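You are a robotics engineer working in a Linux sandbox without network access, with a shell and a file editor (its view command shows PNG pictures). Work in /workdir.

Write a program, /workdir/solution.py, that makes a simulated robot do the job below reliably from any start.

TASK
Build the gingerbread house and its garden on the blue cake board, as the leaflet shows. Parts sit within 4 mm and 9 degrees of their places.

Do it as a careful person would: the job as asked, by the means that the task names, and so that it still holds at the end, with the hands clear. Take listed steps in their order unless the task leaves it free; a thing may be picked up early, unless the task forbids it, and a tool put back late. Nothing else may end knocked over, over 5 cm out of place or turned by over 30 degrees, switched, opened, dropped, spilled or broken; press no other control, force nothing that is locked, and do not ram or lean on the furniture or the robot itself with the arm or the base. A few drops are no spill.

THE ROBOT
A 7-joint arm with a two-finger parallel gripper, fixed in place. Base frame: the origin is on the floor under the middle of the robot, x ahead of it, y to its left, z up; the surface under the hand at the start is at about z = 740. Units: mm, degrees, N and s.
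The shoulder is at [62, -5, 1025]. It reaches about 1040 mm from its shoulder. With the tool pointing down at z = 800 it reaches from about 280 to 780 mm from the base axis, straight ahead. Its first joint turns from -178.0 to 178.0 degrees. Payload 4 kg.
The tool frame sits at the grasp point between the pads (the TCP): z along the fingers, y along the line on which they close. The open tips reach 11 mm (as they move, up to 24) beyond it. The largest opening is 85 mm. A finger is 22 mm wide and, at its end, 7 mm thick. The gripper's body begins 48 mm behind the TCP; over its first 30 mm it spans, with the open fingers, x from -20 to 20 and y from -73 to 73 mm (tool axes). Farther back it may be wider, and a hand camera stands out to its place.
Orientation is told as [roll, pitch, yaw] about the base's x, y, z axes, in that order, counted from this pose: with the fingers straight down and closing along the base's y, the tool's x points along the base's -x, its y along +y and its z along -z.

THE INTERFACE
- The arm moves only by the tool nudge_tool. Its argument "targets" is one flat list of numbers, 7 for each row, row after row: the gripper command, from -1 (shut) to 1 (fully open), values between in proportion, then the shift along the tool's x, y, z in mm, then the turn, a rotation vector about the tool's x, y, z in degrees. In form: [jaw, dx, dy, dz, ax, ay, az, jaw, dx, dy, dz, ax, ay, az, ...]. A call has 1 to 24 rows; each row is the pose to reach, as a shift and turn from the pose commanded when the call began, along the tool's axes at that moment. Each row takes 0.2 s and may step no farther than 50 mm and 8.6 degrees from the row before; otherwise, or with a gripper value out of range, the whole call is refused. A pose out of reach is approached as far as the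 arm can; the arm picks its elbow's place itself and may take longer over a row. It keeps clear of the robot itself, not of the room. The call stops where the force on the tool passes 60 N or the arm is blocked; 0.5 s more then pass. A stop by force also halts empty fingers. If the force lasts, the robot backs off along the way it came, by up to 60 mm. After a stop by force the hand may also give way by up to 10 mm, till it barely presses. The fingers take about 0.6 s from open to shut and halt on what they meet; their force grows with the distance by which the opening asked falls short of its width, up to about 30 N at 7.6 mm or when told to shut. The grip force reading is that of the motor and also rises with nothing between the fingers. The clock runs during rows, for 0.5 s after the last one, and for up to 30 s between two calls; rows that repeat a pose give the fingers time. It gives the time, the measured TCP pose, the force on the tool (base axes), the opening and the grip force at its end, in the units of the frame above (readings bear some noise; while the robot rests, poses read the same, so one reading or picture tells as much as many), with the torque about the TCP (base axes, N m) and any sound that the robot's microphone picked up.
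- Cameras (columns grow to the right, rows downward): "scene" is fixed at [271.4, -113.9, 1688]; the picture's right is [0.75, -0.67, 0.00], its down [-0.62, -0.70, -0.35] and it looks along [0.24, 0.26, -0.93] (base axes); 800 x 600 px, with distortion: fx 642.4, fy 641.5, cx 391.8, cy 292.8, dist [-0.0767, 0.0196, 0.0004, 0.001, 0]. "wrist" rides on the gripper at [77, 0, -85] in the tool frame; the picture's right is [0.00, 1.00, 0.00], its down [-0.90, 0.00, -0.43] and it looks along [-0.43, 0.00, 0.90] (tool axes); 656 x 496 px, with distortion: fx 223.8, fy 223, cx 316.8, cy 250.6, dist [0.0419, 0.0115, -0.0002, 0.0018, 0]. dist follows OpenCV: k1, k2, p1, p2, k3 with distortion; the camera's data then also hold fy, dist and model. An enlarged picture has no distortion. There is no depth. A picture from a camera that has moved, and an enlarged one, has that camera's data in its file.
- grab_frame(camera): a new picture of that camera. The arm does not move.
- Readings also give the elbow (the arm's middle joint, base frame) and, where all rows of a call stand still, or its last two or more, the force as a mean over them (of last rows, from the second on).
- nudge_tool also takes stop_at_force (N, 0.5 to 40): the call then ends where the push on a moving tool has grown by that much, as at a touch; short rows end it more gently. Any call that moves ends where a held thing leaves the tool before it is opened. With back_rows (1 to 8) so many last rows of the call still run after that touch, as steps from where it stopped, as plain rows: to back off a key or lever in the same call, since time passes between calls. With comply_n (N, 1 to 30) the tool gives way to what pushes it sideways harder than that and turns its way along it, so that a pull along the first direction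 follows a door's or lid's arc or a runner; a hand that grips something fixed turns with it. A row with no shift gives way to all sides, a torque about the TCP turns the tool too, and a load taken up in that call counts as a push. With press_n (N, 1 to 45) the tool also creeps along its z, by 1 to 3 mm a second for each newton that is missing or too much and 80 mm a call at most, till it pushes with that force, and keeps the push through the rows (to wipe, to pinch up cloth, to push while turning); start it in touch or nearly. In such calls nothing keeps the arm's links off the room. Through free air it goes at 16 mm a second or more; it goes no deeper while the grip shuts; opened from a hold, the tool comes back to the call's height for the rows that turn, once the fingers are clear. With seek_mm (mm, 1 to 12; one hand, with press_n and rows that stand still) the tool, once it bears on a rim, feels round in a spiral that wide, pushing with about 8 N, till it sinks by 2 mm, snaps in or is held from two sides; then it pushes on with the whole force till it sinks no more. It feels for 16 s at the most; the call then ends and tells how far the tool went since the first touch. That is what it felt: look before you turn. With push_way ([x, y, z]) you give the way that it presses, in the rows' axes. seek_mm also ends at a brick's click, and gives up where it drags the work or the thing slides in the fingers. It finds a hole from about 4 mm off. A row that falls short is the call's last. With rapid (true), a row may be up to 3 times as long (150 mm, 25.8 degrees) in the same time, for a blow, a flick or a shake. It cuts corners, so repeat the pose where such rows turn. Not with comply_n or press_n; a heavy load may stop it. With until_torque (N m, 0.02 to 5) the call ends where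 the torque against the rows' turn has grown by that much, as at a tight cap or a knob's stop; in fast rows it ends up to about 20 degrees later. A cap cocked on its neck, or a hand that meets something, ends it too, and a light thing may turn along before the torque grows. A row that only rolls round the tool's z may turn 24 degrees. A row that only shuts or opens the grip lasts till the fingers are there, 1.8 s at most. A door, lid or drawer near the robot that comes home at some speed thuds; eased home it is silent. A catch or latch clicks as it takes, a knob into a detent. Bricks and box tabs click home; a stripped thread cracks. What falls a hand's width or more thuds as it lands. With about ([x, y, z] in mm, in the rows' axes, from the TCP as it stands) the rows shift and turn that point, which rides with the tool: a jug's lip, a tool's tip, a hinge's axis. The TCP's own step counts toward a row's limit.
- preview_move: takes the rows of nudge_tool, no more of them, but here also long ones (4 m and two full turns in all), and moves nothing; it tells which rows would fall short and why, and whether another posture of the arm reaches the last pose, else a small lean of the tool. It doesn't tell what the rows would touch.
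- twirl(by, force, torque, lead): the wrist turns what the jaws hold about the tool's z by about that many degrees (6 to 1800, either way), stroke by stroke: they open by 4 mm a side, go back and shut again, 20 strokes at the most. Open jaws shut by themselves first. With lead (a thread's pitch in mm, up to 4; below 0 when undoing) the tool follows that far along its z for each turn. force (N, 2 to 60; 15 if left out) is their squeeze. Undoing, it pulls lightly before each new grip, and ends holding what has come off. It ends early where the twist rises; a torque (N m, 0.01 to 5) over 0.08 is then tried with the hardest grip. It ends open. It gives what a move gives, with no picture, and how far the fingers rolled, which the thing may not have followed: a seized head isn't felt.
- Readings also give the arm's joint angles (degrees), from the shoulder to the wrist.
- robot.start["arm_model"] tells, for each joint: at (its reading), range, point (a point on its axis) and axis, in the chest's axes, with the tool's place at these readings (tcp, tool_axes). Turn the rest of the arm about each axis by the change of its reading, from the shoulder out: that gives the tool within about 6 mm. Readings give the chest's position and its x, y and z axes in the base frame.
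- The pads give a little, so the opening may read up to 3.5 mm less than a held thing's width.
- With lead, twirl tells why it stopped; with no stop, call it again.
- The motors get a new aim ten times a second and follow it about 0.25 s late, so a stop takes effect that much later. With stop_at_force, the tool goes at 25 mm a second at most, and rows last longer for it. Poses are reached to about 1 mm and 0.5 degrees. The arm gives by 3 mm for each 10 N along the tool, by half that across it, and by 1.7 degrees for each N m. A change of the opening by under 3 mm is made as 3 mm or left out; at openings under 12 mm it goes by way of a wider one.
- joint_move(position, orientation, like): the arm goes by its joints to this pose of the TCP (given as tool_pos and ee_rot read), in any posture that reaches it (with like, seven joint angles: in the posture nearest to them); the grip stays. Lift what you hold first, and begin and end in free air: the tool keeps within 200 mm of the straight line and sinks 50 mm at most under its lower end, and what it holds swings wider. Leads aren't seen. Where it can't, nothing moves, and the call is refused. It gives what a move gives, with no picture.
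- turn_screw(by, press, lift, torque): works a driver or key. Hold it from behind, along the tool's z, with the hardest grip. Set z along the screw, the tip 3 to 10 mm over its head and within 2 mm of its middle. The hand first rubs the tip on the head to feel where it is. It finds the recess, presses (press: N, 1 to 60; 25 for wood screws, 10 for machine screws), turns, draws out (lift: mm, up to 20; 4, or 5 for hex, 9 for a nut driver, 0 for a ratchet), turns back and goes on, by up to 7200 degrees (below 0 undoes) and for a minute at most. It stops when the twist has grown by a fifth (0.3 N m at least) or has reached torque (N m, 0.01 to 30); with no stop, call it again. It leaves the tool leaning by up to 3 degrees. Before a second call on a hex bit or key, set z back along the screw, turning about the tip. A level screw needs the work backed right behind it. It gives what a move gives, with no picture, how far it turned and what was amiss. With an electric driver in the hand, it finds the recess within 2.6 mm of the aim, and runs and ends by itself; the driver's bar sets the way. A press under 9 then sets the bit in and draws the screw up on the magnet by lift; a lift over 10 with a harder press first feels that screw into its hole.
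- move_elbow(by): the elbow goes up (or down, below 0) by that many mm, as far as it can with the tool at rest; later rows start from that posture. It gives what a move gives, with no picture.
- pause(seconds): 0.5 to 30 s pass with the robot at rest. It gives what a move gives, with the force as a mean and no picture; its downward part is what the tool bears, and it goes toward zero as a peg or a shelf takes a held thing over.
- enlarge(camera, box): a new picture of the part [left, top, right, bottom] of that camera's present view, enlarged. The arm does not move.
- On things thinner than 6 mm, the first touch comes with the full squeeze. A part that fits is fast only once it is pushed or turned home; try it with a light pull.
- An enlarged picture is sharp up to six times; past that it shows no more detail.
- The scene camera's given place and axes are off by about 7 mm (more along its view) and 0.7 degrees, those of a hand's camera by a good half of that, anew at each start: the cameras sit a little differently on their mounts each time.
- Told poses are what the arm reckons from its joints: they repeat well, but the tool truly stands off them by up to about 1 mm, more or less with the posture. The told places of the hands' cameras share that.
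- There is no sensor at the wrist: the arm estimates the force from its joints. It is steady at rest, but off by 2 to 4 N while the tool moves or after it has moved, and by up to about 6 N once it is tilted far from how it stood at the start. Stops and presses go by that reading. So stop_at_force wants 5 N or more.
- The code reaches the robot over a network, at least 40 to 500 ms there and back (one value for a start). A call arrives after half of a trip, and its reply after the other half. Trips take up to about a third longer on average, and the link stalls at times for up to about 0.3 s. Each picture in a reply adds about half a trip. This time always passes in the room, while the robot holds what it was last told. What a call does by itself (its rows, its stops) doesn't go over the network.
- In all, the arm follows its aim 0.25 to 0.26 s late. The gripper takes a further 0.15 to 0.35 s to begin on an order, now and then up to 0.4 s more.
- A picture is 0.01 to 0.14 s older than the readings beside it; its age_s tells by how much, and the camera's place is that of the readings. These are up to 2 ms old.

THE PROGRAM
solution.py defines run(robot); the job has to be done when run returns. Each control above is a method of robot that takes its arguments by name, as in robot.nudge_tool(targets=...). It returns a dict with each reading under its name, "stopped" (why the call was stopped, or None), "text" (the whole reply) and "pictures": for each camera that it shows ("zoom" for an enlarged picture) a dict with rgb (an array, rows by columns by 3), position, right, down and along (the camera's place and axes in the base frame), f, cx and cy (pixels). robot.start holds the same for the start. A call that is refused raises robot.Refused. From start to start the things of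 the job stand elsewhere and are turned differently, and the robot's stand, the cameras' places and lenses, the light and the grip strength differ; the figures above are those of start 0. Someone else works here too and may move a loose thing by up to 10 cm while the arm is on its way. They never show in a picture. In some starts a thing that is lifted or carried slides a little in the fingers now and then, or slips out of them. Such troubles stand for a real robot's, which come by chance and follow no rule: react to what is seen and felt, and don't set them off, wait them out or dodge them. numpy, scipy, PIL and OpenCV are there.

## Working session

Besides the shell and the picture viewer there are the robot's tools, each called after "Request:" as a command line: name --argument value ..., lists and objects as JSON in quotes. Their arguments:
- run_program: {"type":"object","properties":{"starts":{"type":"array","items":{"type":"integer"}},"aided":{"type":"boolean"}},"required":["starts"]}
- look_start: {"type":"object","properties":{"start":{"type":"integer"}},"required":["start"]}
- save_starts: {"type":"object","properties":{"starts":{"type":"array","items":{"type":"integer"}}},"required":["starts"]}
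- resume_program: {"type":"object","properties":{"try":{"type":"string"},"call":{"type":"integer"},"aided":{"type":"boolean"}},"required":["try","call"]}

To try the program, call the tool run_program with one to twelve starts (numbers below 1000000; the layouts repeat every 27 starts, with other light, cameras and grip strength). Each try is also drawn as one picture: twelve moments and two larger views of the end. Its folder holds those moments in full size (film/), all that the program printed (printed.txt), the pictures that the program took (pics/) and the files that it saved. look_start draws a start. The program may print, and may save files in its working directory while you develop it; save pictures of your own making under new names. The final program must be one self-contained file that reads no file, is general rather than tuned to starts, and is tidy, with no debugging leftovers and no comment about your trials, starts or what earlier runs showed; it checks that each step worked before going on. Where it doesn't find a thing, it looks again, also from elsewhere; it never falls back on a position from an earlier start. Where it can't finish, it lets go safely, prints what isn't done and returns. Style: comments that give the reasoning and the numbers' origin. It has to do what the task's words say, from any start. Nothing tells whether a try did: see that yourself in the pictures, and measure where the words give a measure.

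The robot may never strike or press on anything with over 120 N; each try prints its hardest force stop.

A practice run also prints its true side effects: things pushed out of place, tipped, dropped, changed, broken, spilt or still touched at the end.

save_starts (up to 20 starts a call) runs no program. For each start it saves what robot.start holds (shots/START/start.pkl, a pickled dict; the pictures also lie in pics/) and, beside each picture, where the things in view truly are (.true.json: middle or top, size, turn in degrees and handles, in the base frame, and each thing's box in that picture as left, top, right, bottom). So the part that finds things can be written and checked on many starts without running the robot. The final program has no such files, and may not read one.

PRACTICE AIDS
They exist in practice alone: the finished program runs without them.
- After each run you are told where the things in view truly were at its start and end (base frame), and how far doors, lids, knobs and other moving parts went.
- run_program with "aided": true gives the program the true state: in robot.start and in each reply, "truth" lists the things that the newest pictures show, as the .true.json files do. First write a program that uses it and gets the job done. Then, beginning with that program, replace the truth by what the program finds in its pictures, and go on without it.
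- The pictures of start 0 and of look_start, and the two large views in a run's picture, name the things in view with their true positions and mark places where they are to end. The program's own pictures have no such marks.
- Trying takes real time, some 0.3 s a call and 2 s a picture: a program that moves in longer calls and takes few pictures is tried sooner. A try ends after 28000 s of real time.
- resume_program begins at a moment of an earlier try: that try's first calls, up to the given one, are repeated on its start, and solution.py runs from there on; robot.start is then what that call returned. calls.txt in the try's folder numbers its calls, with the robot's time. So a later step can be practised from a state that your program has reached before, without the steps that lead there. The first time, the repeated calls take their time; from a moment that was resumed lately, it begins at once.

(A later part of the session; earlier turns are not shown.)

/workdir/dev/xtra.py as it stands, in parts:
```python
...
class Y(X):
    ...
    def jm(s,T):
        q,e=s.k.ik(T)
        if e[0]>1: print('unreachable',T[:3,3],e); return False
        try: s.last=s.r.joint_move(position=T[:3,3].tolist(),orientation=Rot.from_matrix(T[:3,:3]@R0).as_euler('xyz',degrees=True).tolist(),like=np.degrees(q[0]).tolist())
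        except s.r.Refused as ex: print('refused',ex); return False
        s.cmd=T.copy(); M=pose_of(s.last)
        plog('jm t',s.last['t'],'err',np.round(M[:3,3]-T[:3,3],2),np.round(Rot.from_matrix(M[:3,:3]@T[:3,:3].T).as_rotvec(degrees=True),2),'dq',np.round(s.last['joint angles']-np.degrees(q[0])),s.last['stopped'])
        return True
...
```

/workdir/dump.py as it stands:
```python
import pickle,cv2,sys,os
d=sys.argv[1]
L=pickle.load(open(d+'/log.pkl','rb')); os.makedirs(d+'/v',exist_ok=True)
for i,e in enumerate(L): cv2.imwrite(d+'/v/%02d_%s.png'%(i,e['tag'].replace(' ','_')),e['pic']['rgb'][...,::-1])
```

```bash
mkdir -p /workdir/src; cd /workdir; cat > src/a_geom.py <<'EOF'
import itertools
from functools import lru_cache

import cv2
import numpy as np
from scipy.spatial.transform import Rotation

# ------------------------------------------------------------------ poses
# A pose is a 4 x 4 matrix; lengths are in mm and angles in degrees.

X, Y, Z = np.eye(3)


def pose(at=(0, 0, 0), x=0, y=0, z=0):
    """The pose at a point, turned about z, then its own y, then its own x."""
    T = np.eye(4)
    T[:3, :3] = Rotation.from_euler("ZYX", [z, y, x], degrees=True).as_matrix()
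    T[:3, 3] = at
    return T


def twist(v):
    """The pose of a shift v[:3] and a rotation vector v[3:]."""
    T = np.eye(4)
    T[:3, :3] = Rotation.from_rotvec(v[3:], degrees=True).as_matrix()
    T[:3, 3] = v[:3]
    return T


def untwist(T):
    return np.r_[T[:3, 3], Rotation.from_matrix(T[:3, :3]).as_rotvec(degrees=True)]


def inv(T):
    return np.linalg.inv(T)


def apply(T, points):
    """Points carried by one pose, or by each of a stack of poses."""
    moved = np.asarray(points, float) @ np.swapaxes(T[..., :3, :3], -1, -2)
    return moved + (T[:3, 3] if T.ndim == 2 else T[..., None, :3, 3])


def shifted(T, by):
    T = T.copy()
    T[..., :3, 3] += by
    return T


def unit(v):
    return v / np.linalg.norm(v, axis=-1, keepdims=True).clip(1e-9)


def angle(a, b):
    return np.degrees(np.arccos(np.clip(np.sum(unit(a) * unit(b), -1), -1, 1)))


def apart(A, B):
    """The distance and the turn between two poses."""
    v = untwist(inv(A) @ B)
    return np.linalg.norm(v[:3]), np.linalg.norm(v[3:])


def heading(T):
    return np.degrees(np.arctan2(T[1, 0], T[0, 0]))


def between(A, B, share):
    """The pose so far along the straight line and the shortest turn from A to B."""
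    return A @ twist(untwist(inv(A) @ B) * share)


# ------------------------------------------------------------------ solids

class Shape:
    """An outline in x-z, drawn out to y = +-half, or spun round z if half is None.

    It gives signed distances (for clearance and for what hides what) and the
    edges that a camera would see (for fitting to pictures).
    """

    def __init__(self, outline, half, colour, at=None):
        P = np.array(outline, float)
        if np.sum(P[:, 0] * np.roll(P[:, 1], -1) - P[:, 1] * np.roll(P[:, 0], -1)) < 0:
            P = P[::-1]
        self.outline, self.half, self.colour = P, half, colour
        self.T = np.eye(4) if at is None else at
        self.back = inv(self.T)
        (x0, z0), (x1, z1) = P.min(0), P.max(0)
        self.low = np.array([-x1, -x1, z0] if half is None else [x0, -half, z0])
        self.high = np.array([x1, x1 if half is None else half, z1])
        self.corners = apply(self.T, list(itertools.product(*zip(self.low, self.high))))
        self.sides = np.roll(P, -1, 0) - P
        self.normals = unit(self.sides[:, ::-1] * [1, -1])
        self.cell = max(0.2, np.ptp(P, axis=0).max() / 500)
        self._field = None
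        self._sample_edges(max(1.5, np.ptp(P, axis=0).max() / 70))

    def _sample_edges(self, step):
        P, N = self.outline, self.normals
        counts = np.maximum(1, np.round(np.linalg.norm(self.sides, axis=1) / step)).astype(int)
        side = np.repeat(np.arange(len(P)), counts)
        share = np.concatenate([(np.arange(n) + 0.5) / n for n in counts])
        self.rim, self.rim_normals = P[side] + self.sides[side] * share[:, None], N[side]
        sharp = np.sum(N * np.roll(N, 1, 0), 1) < 0.9

        def lift(v, y=0.0):
            return np.c_[v[:, 0], np.full(len(v), y), v[:, 1]]

        # Each entry: points, tangents, the normals of the two faces that meet
        # there, and whether they meet sharply enough to show as a crease.
        edges = []
        if self.half is None:
            for i in np.flatnonzero(sharp & (P[:, 0] > 0.5)):
                n = max(12, int(2 * np.pi * P[i, 0] / step))
                R = Rotation.from_euler("z", np.arange(n)[:, None] * 2 * np.pi / n)
                p, a, b = lift(np.array([P[i], N[i - 1], N[i]]))
                edges.append((R.apply(p), R.apply(Y), R.apply(a), R.apply(b), np.ones(n, bool)))
        else:
            n = len(side)
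            for s in (-1, 1):
                edges.append((lift(self.rim, s * self.half), lift(unit(self.sides[side])),
                              lift(N[side]), np.tile(s * Y, (n, 1)), np.ones(n, bool)))
            n = max(2, int(2 * self.half / step))
            for y in ((np.arange(n) + 0.5) / n * 2 - 1) * (self.half - 0.5):
                edges.append((lift(P, y), np.tile(Y, (len(P), 1)), lift(np.roll(N, 1, 0)), lift(N), sharp))
        self.edges = [np.concatenate(c) for c in zip(*edges)]

    def _flat_distance(self, u):
        """Signed distance to the outline, from a raster with a 3 mm margin."""
        origin = self.outline.min(0) - 3
        if self._field is None:
            outline = self.outline
            if self.half is None:
                outline = np.where((outline[:, :1] < 0.01) & (X[:2] > 0), -10.0, outline)
            w, h = ((np.ptp(self.outline, axis=0) + 6) / self.cell).astype(int) + 1
            mask = np.zeros((h, w), np.uint8)
            cv2.fillPoly(mask, [np.round((outline - origin) / self.cell * 16).astype(np.int32)], 1, shift=4)
            outside, inside = (cv2.distanceTransform(m, cv2.DIST_L2, 5) for m in (1 - mask, mask))
            self._field = (outside - np.maximum(inside - 1, 0)) * self.cell
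        g = (u - origin) / self.cell
        k = np.clip(np.round(g), 0, np.array(self._field.shape[::-1]) - 1).astype(int)
        beyond = np.maximum(np.linalg.norm(g - k, axis=-1) - 1, 0) * self.cell
        return self._field[k[..., 1], k[..., 0]] + beyond

    def local_distance(self, p):
        if self.half is None:
            return self._flat_distance(np.stack([np.hypot(p[..., 0], p[..., 1]), p[..., 2]], -1))
        a, b = self._flat_distance(p[..., ::2]), np.abs(p[..., 1]) - self.half
        return np.where((a > 0) & (b > 0), np.hypot(a, b), np.maximum(a, b))

    def hides(self, points, eye, depth):
        """Whether the line from each point to the eye goes over depth into the shape."""
        p = apply(self.back, points)
        d = apply(self.back, eye) - p
        length = np.linalg.norm(d, axis=1)
        d = d / length[:, None] + 1e-9
        grow = max(0.0, -depth)
        a, b = (self.low - grow - p) / d, (self.high + grow - p) / d
        near, far = np.minimum(a, b).max(1).clip(0.5), np.minimum(np.maximum(a, b).min(1), length)
        hidden = far > near
        i = np.flatnonzero(hidden)
        if len(i):
            n = int(np.clip((far - near)[i].max() / 1.5, 6, 40))
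            s = near[i, None] + (far - near)[i, None] * (np.arange(n) + 0.5) / n
            hidden[i] = self.local_distance(p[i, None] + s[..., None] * d[i, None]).min(1) < -depth
        return hidden

    def contour(self, eye):
        """Edge points facing the eye, their outward normals across the line of
        sight, and which of them lie on the silhouette; all in the body's frame."""
        e = apply(self.back, eye)
        p, m, rim = self._straight_edges(e)
        if self.half is None:
            q, n = self._round_edges(e)
            p, m, rim = np.r_[p, q], np.r_[m, n], np.r_[rim, np.ones(len(q), bool)]
        return apply(self.T, p), m @ self.T[:3, :3].T, rim

    def _straight_edges(self, e):
        if not self.edges:
            return np.zeros((0, 3)), np.zeros((0, 3)), np.zeros(0, bool)
        p, t, a, b, sharp = self.edges
        ray = unit(e - p)
        fa, fb = np.sum(a * ray, 1), np.sum(b * ray, 1)
        rim = fa * fb < 0
        m = np.cross(t, ray)
        # A crease beside a face seen at a grazing angle can't be told from the
        # silhouette next to it, and an edge seen end on has no direction.
        keep = (rim | (sharp & (np.minimum(fa, fb) > 0.12))) & (np.linalg.norm(m, axis=1) > 0.2)
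        m = unit(m) * np.where(np.sum(m * (a + b), 1) < 0, -1, 1)[:, None]
        return p[keep], m[keep], rim[keep]

    def _round_edges(self, e):
        (r, z), (nr, nz) = self.rim.T, self.rim_normals.T
        c = (nr * r - nz * (e[2] - z)) / (nr * np.hypot(e[0], e[1]) + 1e-9)
        ok = (np.abs(c) < 1) & (r > 0.3)
        turn = np.arctan2(e[1], e[0]) + np.r_[np.arccos(c[ok]), -np.arccos(c[ok])]
        r, z, nr, nz = (np.tile(v[ok], 2) for v in (r, z, nr, nz))
        return (np.c_[r * np.cos(turn), r * np.sin(turn), z],
                np.c_[nr * np.cos(turn), nr * np.sin(turn), nz])

    def skin(self, step):
        """Points all over the surface, about step apart, in the body's frame."""
        rim = np.concatenate([p + np.arange(0, 1, 1 / np.ceil(np.linalg.norm(d) / step + 1e-9))[:, None] * d
                              for p, d in zip(self.outline, self.sides)])
        rim = rim[np.sort(np.unique(np.round(rim / step * 2), axis=0, return_index=True)[1])]
        if self.half is None:
            points = [(r * np.cos(a), r * np.sin(a), z) for r, z in rim
                      for a in np.linspace(0, 2 * np.pi, int(2 * np.pi * r / step) + 3, endpoint=False)]
        else:
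            ys = np.linspace(-self.half, self.half, int(2 * self.half / step) + 2)
            grid = np.mgrid[self.low[0] + step / 2:self.high[0]:step, self.low[2] + step / 2:self.high[2]:step]
            grid = grid.reshape(2, -1).T
            face = grid[self._flat_distance(grid) < -step / 3]
            points = [(x, y, z) for x, z in rim for y in ys] + [(x, y, z) for x, z in face for y in ys[[0, -1]]]
        return apply(self.T, points)


class Ball(Shape):
    def __init__(self, radius, colour, at=None):
        super().__init__(arc((0, 0), radius, -90, 90, 16), None, colour, at)
        self.radius, self.edges = radius, []

    def _round_edges(self, e):
        way, lean = unit(e), self.radius / np.linalg.norm(e)
        u = unit(np.cross(way, [0.3, 0.5, 0.8]))
        a = np.linspace(0, 2 * np.pi, 48, endpoint=False)[:, None]
        n = lean * way + np.sqrt(1 - lean ** 2) * (np.cos(a) * u + np.sin(a) * np.cross(way, u))
        return self.radius * n, n


def arc(centre, radius, start, end, n):
    a = np.radians(np.linspace(start, end, n + 1))
    return list(np.array(centre) + radius * np.c_[np.cos(a), np.sin(a)])


def mirrored(right):
    """A whole outline from its right half, given from the bottom to the top."""
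    return [tuple(p) for p in right] + [(-x, z) for x, z in right[::-1] if x > 1e-6]


def block(x0, x1, y0, y1, z0, z1, colour):
    return Shape([(x0, z0), (x1, z0), (x1, z1), (x0, z1)], (y1 - y0) / 2, colour, pose((0, (y0 + y1) / 2, 0)))


class Solid:
    """A rigid set of shapes."""

    def __init__(self, shapes):
        self.shapes = shapes
        corners = np.concatenate([s.corners for s in shapes])
        self.low, self.high = corners.min(0), corners.max(0)
        self.middle = (self.low + self.high) / 2
        self.radius = np.linalg.norm(self.high - self.middle)

    def distance(self, points, cap):
        """Signed distance of points in the solid's frame, or cap where it is more."""
        d = np.full(points.shape[:-1], float(cap))
        near = np.all((points > self.low - cap) & (points < self.high + cap), -1)
        if near.any():
            p = points[near]
            best = np.full(len(p), float(cap))
            for s in self.shapes:
                i = np.all((p > s.corners.min(0) - cap) & (p < s.corners.max(0) + cap), 1)
                if i.any():
                    best[i] = np.minimum(best[i], s.local_distance(apply(s.back, p[i])))
            d[near] = best
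        return d

    def hides(self, points, eye, depth):
        way = unit(eye - points)
        along = np.sum((self.middle - points) * way, 1).clip(0)
        miss = np.linalg.norm(points + way * along[:, None] - self.middle, axis=1)
        i = np.flatnonzero(miss < self.radius + max(0, -depth))
        hidden = np.zeros(len(points), bool)
        for s in self.shapes if len(i) else []:
            hidden[i] |= s.hides(points[i], eye, depth)
        return hidden

    @lru_cache(maxsize=None)
    def skin(self, step):
        """Surface points and their colours."""
        sets = [s.skin(step) for s in self.shapes]
        points = np.concatenate(sets)
        colours = np.concatenate([np.full(len(p), s.colour) for p, s in zip(sets, self.shapes)])
        outer = self.distance(points, 1) > -0.8
        return points[outer], colours[outer]
EOF
cat > dev/rect.py <<'EOF'
import sys,pickle,cv2,numpy as np
sys.path.insert(0,'/workdir/src')
from a_geom import *
def camT(p):
    T=np.eye(4); T[:3,:3]=Rotation.from_matrix(np.array([p['right'],p['down'],p['along']]).T).as_matrix(); T[:3,3]=p['position']; return T
def rect(p,C,F,x0,x1,y0,y1,res,grid=10,z=0):
    # plane = frame F's x-y at height z; image y up
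    xs=np.arange(x0,x1,res); ys=np.arange(y1,y0,-res); G=np.stack([*np.meshgrid(xs,ys),np.full((len(ys),len(xs)),z)],-1)
    v=apply(inv(C)@F,G.reshape(-1,3)).reshape(G.shape); u=(p['f']*v[...,:2]/v[...,2:]+[p['cx'],p['cy']]).astype(np.float32)
    im=cv2.remap(np.ascontiguousarray(p['rgb'][...,::-1]),u[...,0],u[...,1],cv2.INTER_CUBIC)
    if grid:
        o=im.copy()
        for x in np.arange(np.ceil(x0/grid)*grid,x1,grid):
            c=int(round((x-x0)/res)); cv2.line(o,(c,0),(c,9999),(0,255,255),1); cv2.putText(im,'%d'%x,(c+2,12),0,.4,(0,0,0),1);cv2.putText(o,'%d'%x,(c+2,12),0,.4,(0,0,0),1)
        for y in np.arange(np.ceil(y0/grid)*grid,y1,grid):
            c=int(round((y1-y)/res)); cv2.line(o,(0,c),(9999,c),(0,255,255),1); cv2.putText(im,'%d'%y,(2,c-2),0,.4,(0,0,0),1);cv2.putText(o,'%d'%y,(2,c-2),0,.4,(0,0,0),1)
        im=cv2.addWeighted(im,.65,o,.35,0)
    return im
EOF
cat > /tmp/t.py <<'EOF'
import sys; sys.path.insert(0,'dev')
from rect import *
from scipy.optimize import least_squares
# rough hand-eye from blue-board outline + features: first just look
L=pickle.load(open('runs/007_start16/log.pkl','rb'))
for e in L[2:8]: print(np.round(untwist(inv(e['T'])@camT(e['pic'])),2), e['pic']['f'])
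p=L[0]['pic']
cv2.imwrite('pics/a.png',rect(p,camT(p),pose((537,121,740),z=-88),-150,150,-135,135,.25,z=16))
EOF
python3 /tmp/t.py
```

```text
[ 7.688e+01 -7.000e-02 -8.464e+01 -2.002e+01 -2.004e+01  8.840e+01] 396.3
[ 76.89  -0.51 -84.07 -20.04 -20.04  88.41] 398.7
[ 77.25   0.2  -84.37 -19.99 -20.02  88.49] 397.4
[ 76.88   0.25 -84.03 -19.98 -20.    88.42] 398.7
[ 7.679e+01 -5.000e-02 -8.393e+01 -1.992e+01 -1.996e+01  8.847e+01] 449.6
[ 7.618e+01  5.000e-02 -8.440e+01 -1.995e+01 -1.992e+01  8.837e+01] 425.9
```

View /workdir/pics/a.png

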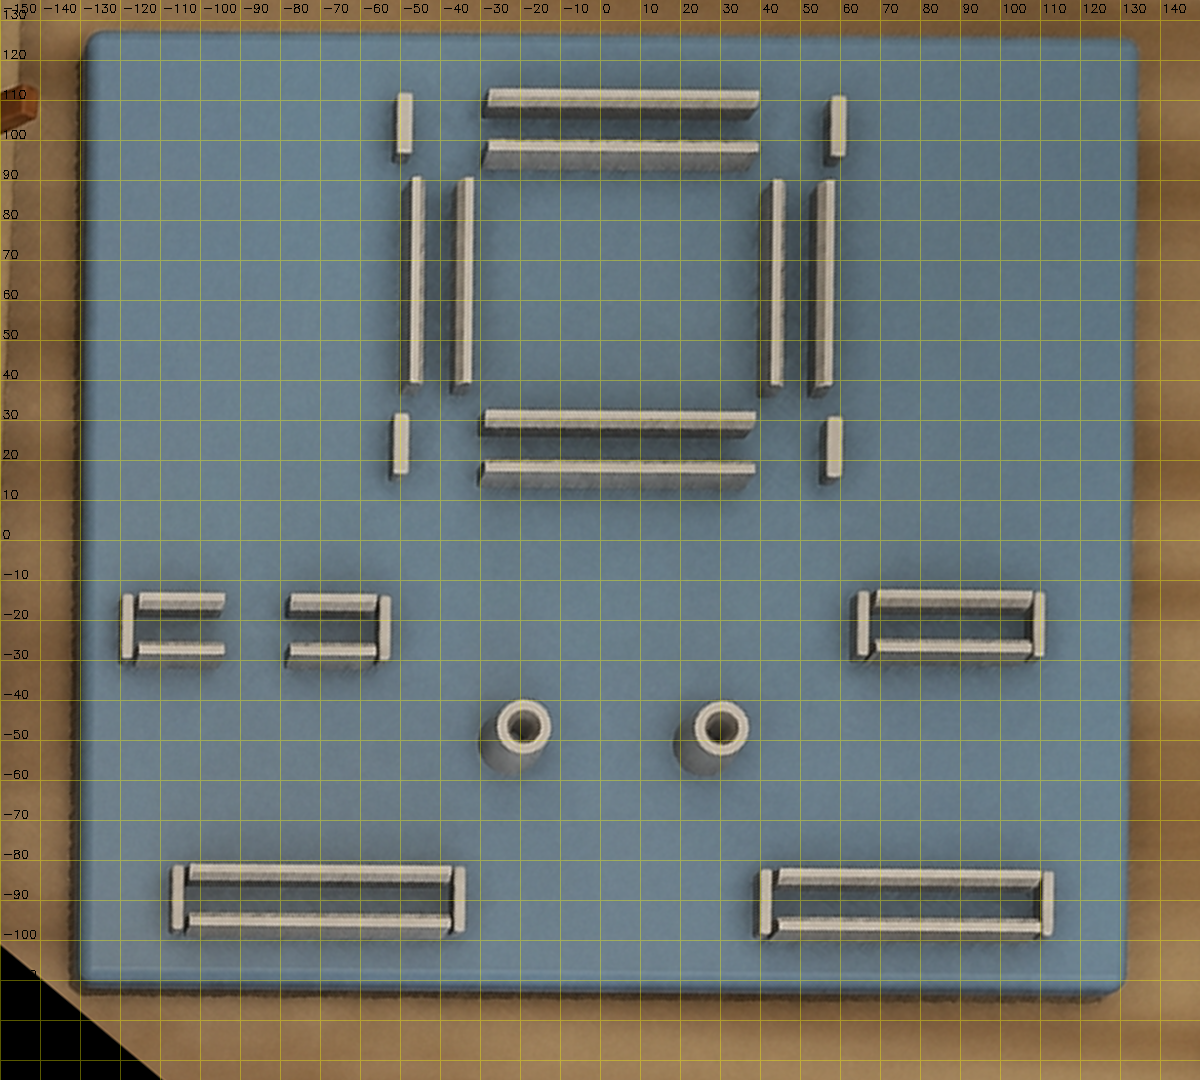

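```bash
cd /workdir; python3 dump.py runs/006_start6; python3 - <<'EOF'
import cv2,numpy as np
a=cv2.imread('runs/005_start6/pics/005_zoom.png'); b=cv2.imread('runs/005_start6/pics/006_zoom.png')
cv2.imwrite('pics/a.png',np.hstack([cv2.resize(a[230:400,10:330],None,fx=3,fy=3,interpolation=cv2.INTER_CUBIC),cv2.resize(b[190:360,300:620],None,fx=3,fy=3,interpolation=cv2.INTER_CUBIC)]))
EOF
```

```text
(no output)
```

View /workdir/pics/a.png

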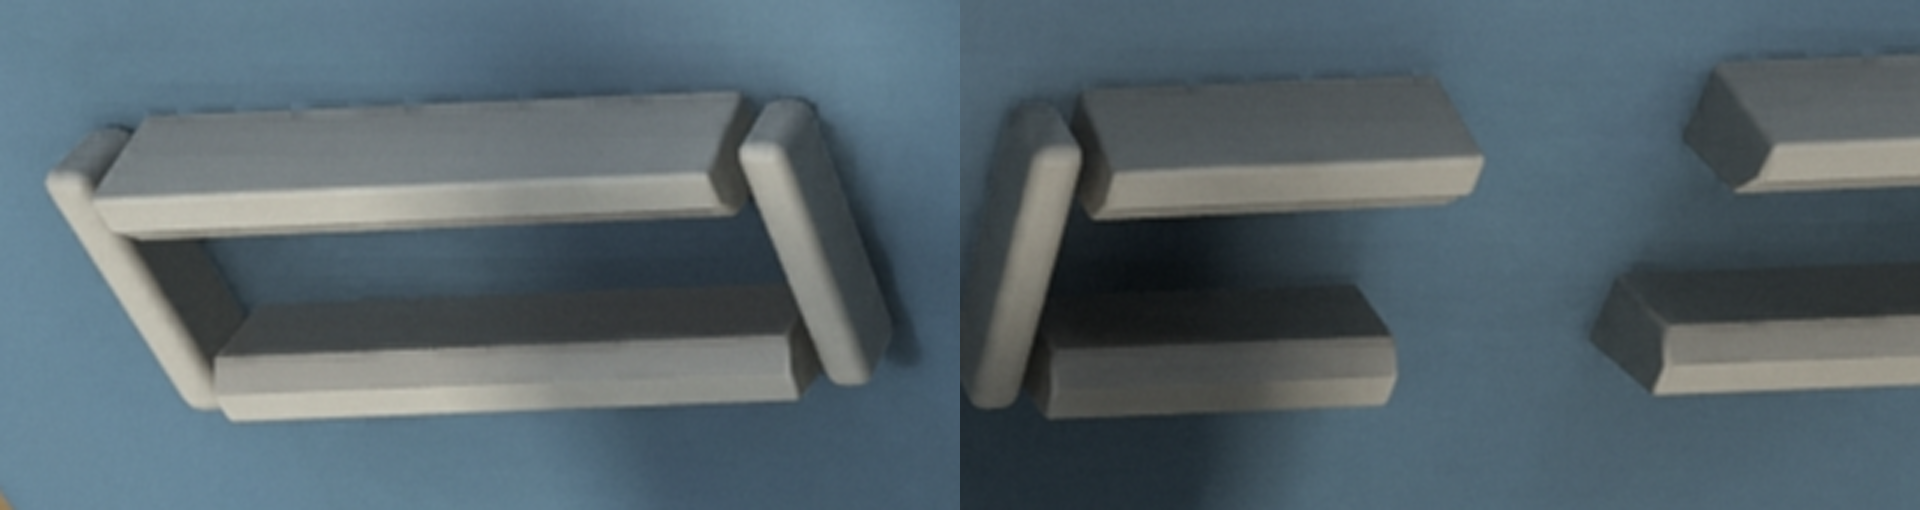

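```bash
cd /workdir; cat > /tmp/t.py <<'EOF'
import cv2,json,numpy as np
ims=[]
for i in range(27):
  for c in ('scene','wrist'):
    if c=='wrist' and i%3: continue
    im=cv2.imread(f'shots/{i}/pics/000_{c}.png'); T=json.load(open(f'shots/{i}/pics/000_{c}.true.json'))['things']
    m=np.zeros(im.shape[:2],bool)
    for t in T:
        l,tp,r,b=t['box']; m[max(tp,0):b,max(l,0):r]=1
    sm=cv2.GaussianBlur(im,(0,0),.7).astype(float); g=np.abs(cv2.Laplacian(sm,cv2.CV_64F)).sum(2)
    p=sm[m&(g<14)&(sm.max(2)>40)]; l=np.log(p+6)
    u=l[:,2]-l[:,1]; v=l[:,1]-l[:,0]
    H=np.zeros((280,320,3),np.uint8)+30
    for k in np.arange(-1,2.1,.5):
        cv2.line(H,(int(100+k*130),0),(int(100+k*130),280),(70,70,70) if k else (140,140,140)); cv2.line(H,(0,int(210-k*130)),(320,int(210-k*130)),(70,70,70) if k else (140,140,140))
    H[np.clip((210-v*130).astype(int),0,279),np.clip((100+u*130).astype(int),0,319)]=p
    cv2.putText(H,f'{i}{c[0]}',(5,15),0,.5,(0,255,255)); ims.append(H)
cv2.imwrite('pics/a.png',np.vstack([np.hstack(ims[r*6:r*6+6]) for r in range(6)]))
EOF
python3 /tmp/t.py
```

```text
Traceback (most recent call last):
  File "/tmp/t.py", line 9, in <module>
    l,tp,r,b=t['box']; m[max(tp,0):b,max(l,0):r]=1
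             ~^^^^^^^
KeyError: 'box'
```

View /workdir/pics/a.png

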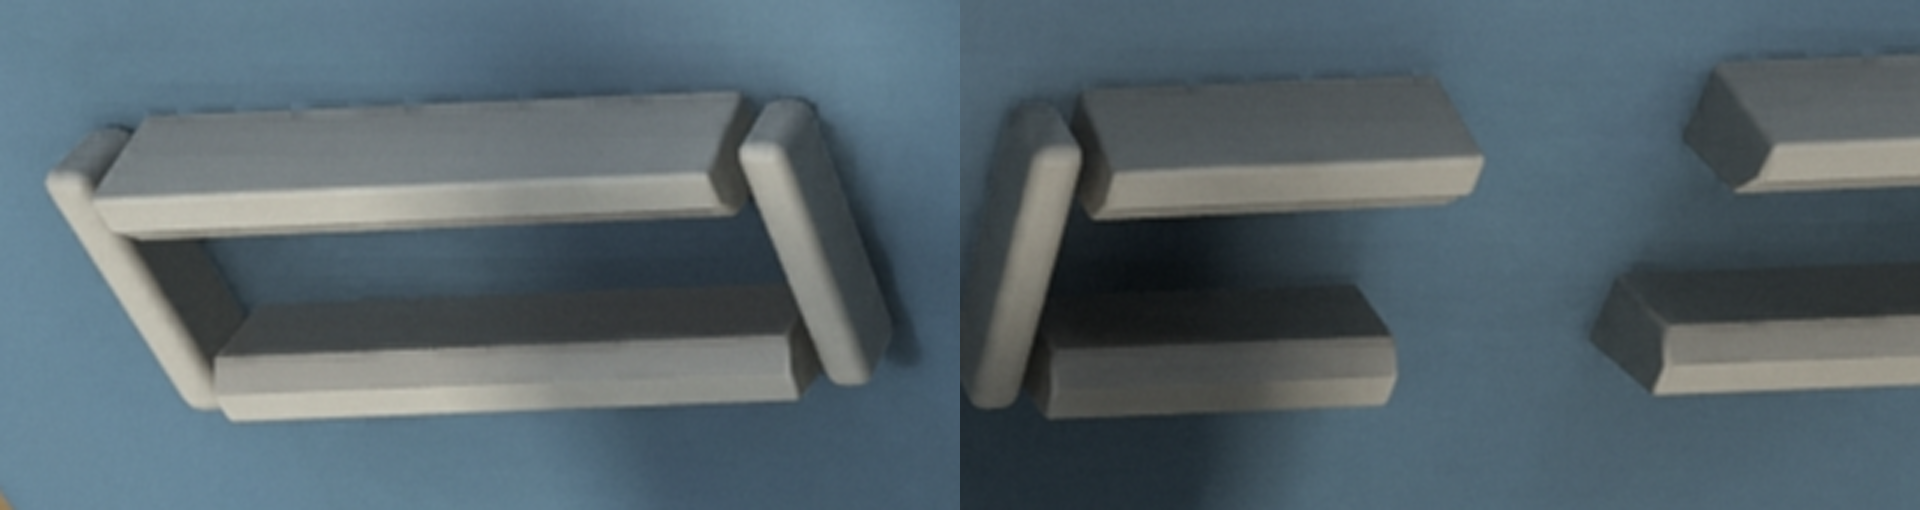

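```bash
cd /workdir; sed -i "s/l,tp,r,b=t\['box'\]/l,tp,r,b=t.get('box',[0,0,0,0])/" /tmp/t.py; python3 /tmp/t.py; grep -ho '"name": "[^"]*", "centre": [^]]*], "size": [^]]*]' shots/*/pics/*true.json | sed 's/"centre": [^]]*],//' | sort | uniq -c
```

```text
     54 "name": "blue cake board",  "size": [260.0, 235.0, 28.0]
      6 "name": "dolly peg",  "size": [15.0, 15.0, 110.0]
     18 "name": "flat holder",  "size": [135.0, 325.0, 24.0]
      4 "name": "folded t-shirt",  "size": [189.0, 229.0, 21.0]
     54 "name": "forked tree half",  "size": [58.0, 7.0, 66.0]
     54 "name": "gingerbread chimney",  "size": [32.0, 22.0, 36.0]
     54 "name": "gingerbread door gable",  "size": [133.0, 7.0, 106.0]
    108 "name": "gingerbread fence",  "size": [64.0, 7.0, 33.0]
     54 "name": "gingerbread figure",  "size": [50.0, 7.0, 67.0]
    108 "name": "gingerbread roof piece",  "size": [69.0, 108.0, 25.0]
    108 "name": "gingerbread side piece",  "size": [69.0, 7.0, 62.0]
     54 "name": "gingerbread window gable",  "size": [133.0, 7.0, 106.0]
     12 "name": "peg block",  "size": [150.0, 60.0, 40.0]
     54 "name": "pointed tree half",  "size": [58.0, 7.0, 86.0]
     54 "name": "red lollipop",  "size": [22.0, 22.0, 67.0]
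     14 "name": "slotted holder",  "size": [135.0, 325.0, 19.0]
     54 "name": "yellow lollipop",  "size": [22.0, 22.0, 67.0]
```

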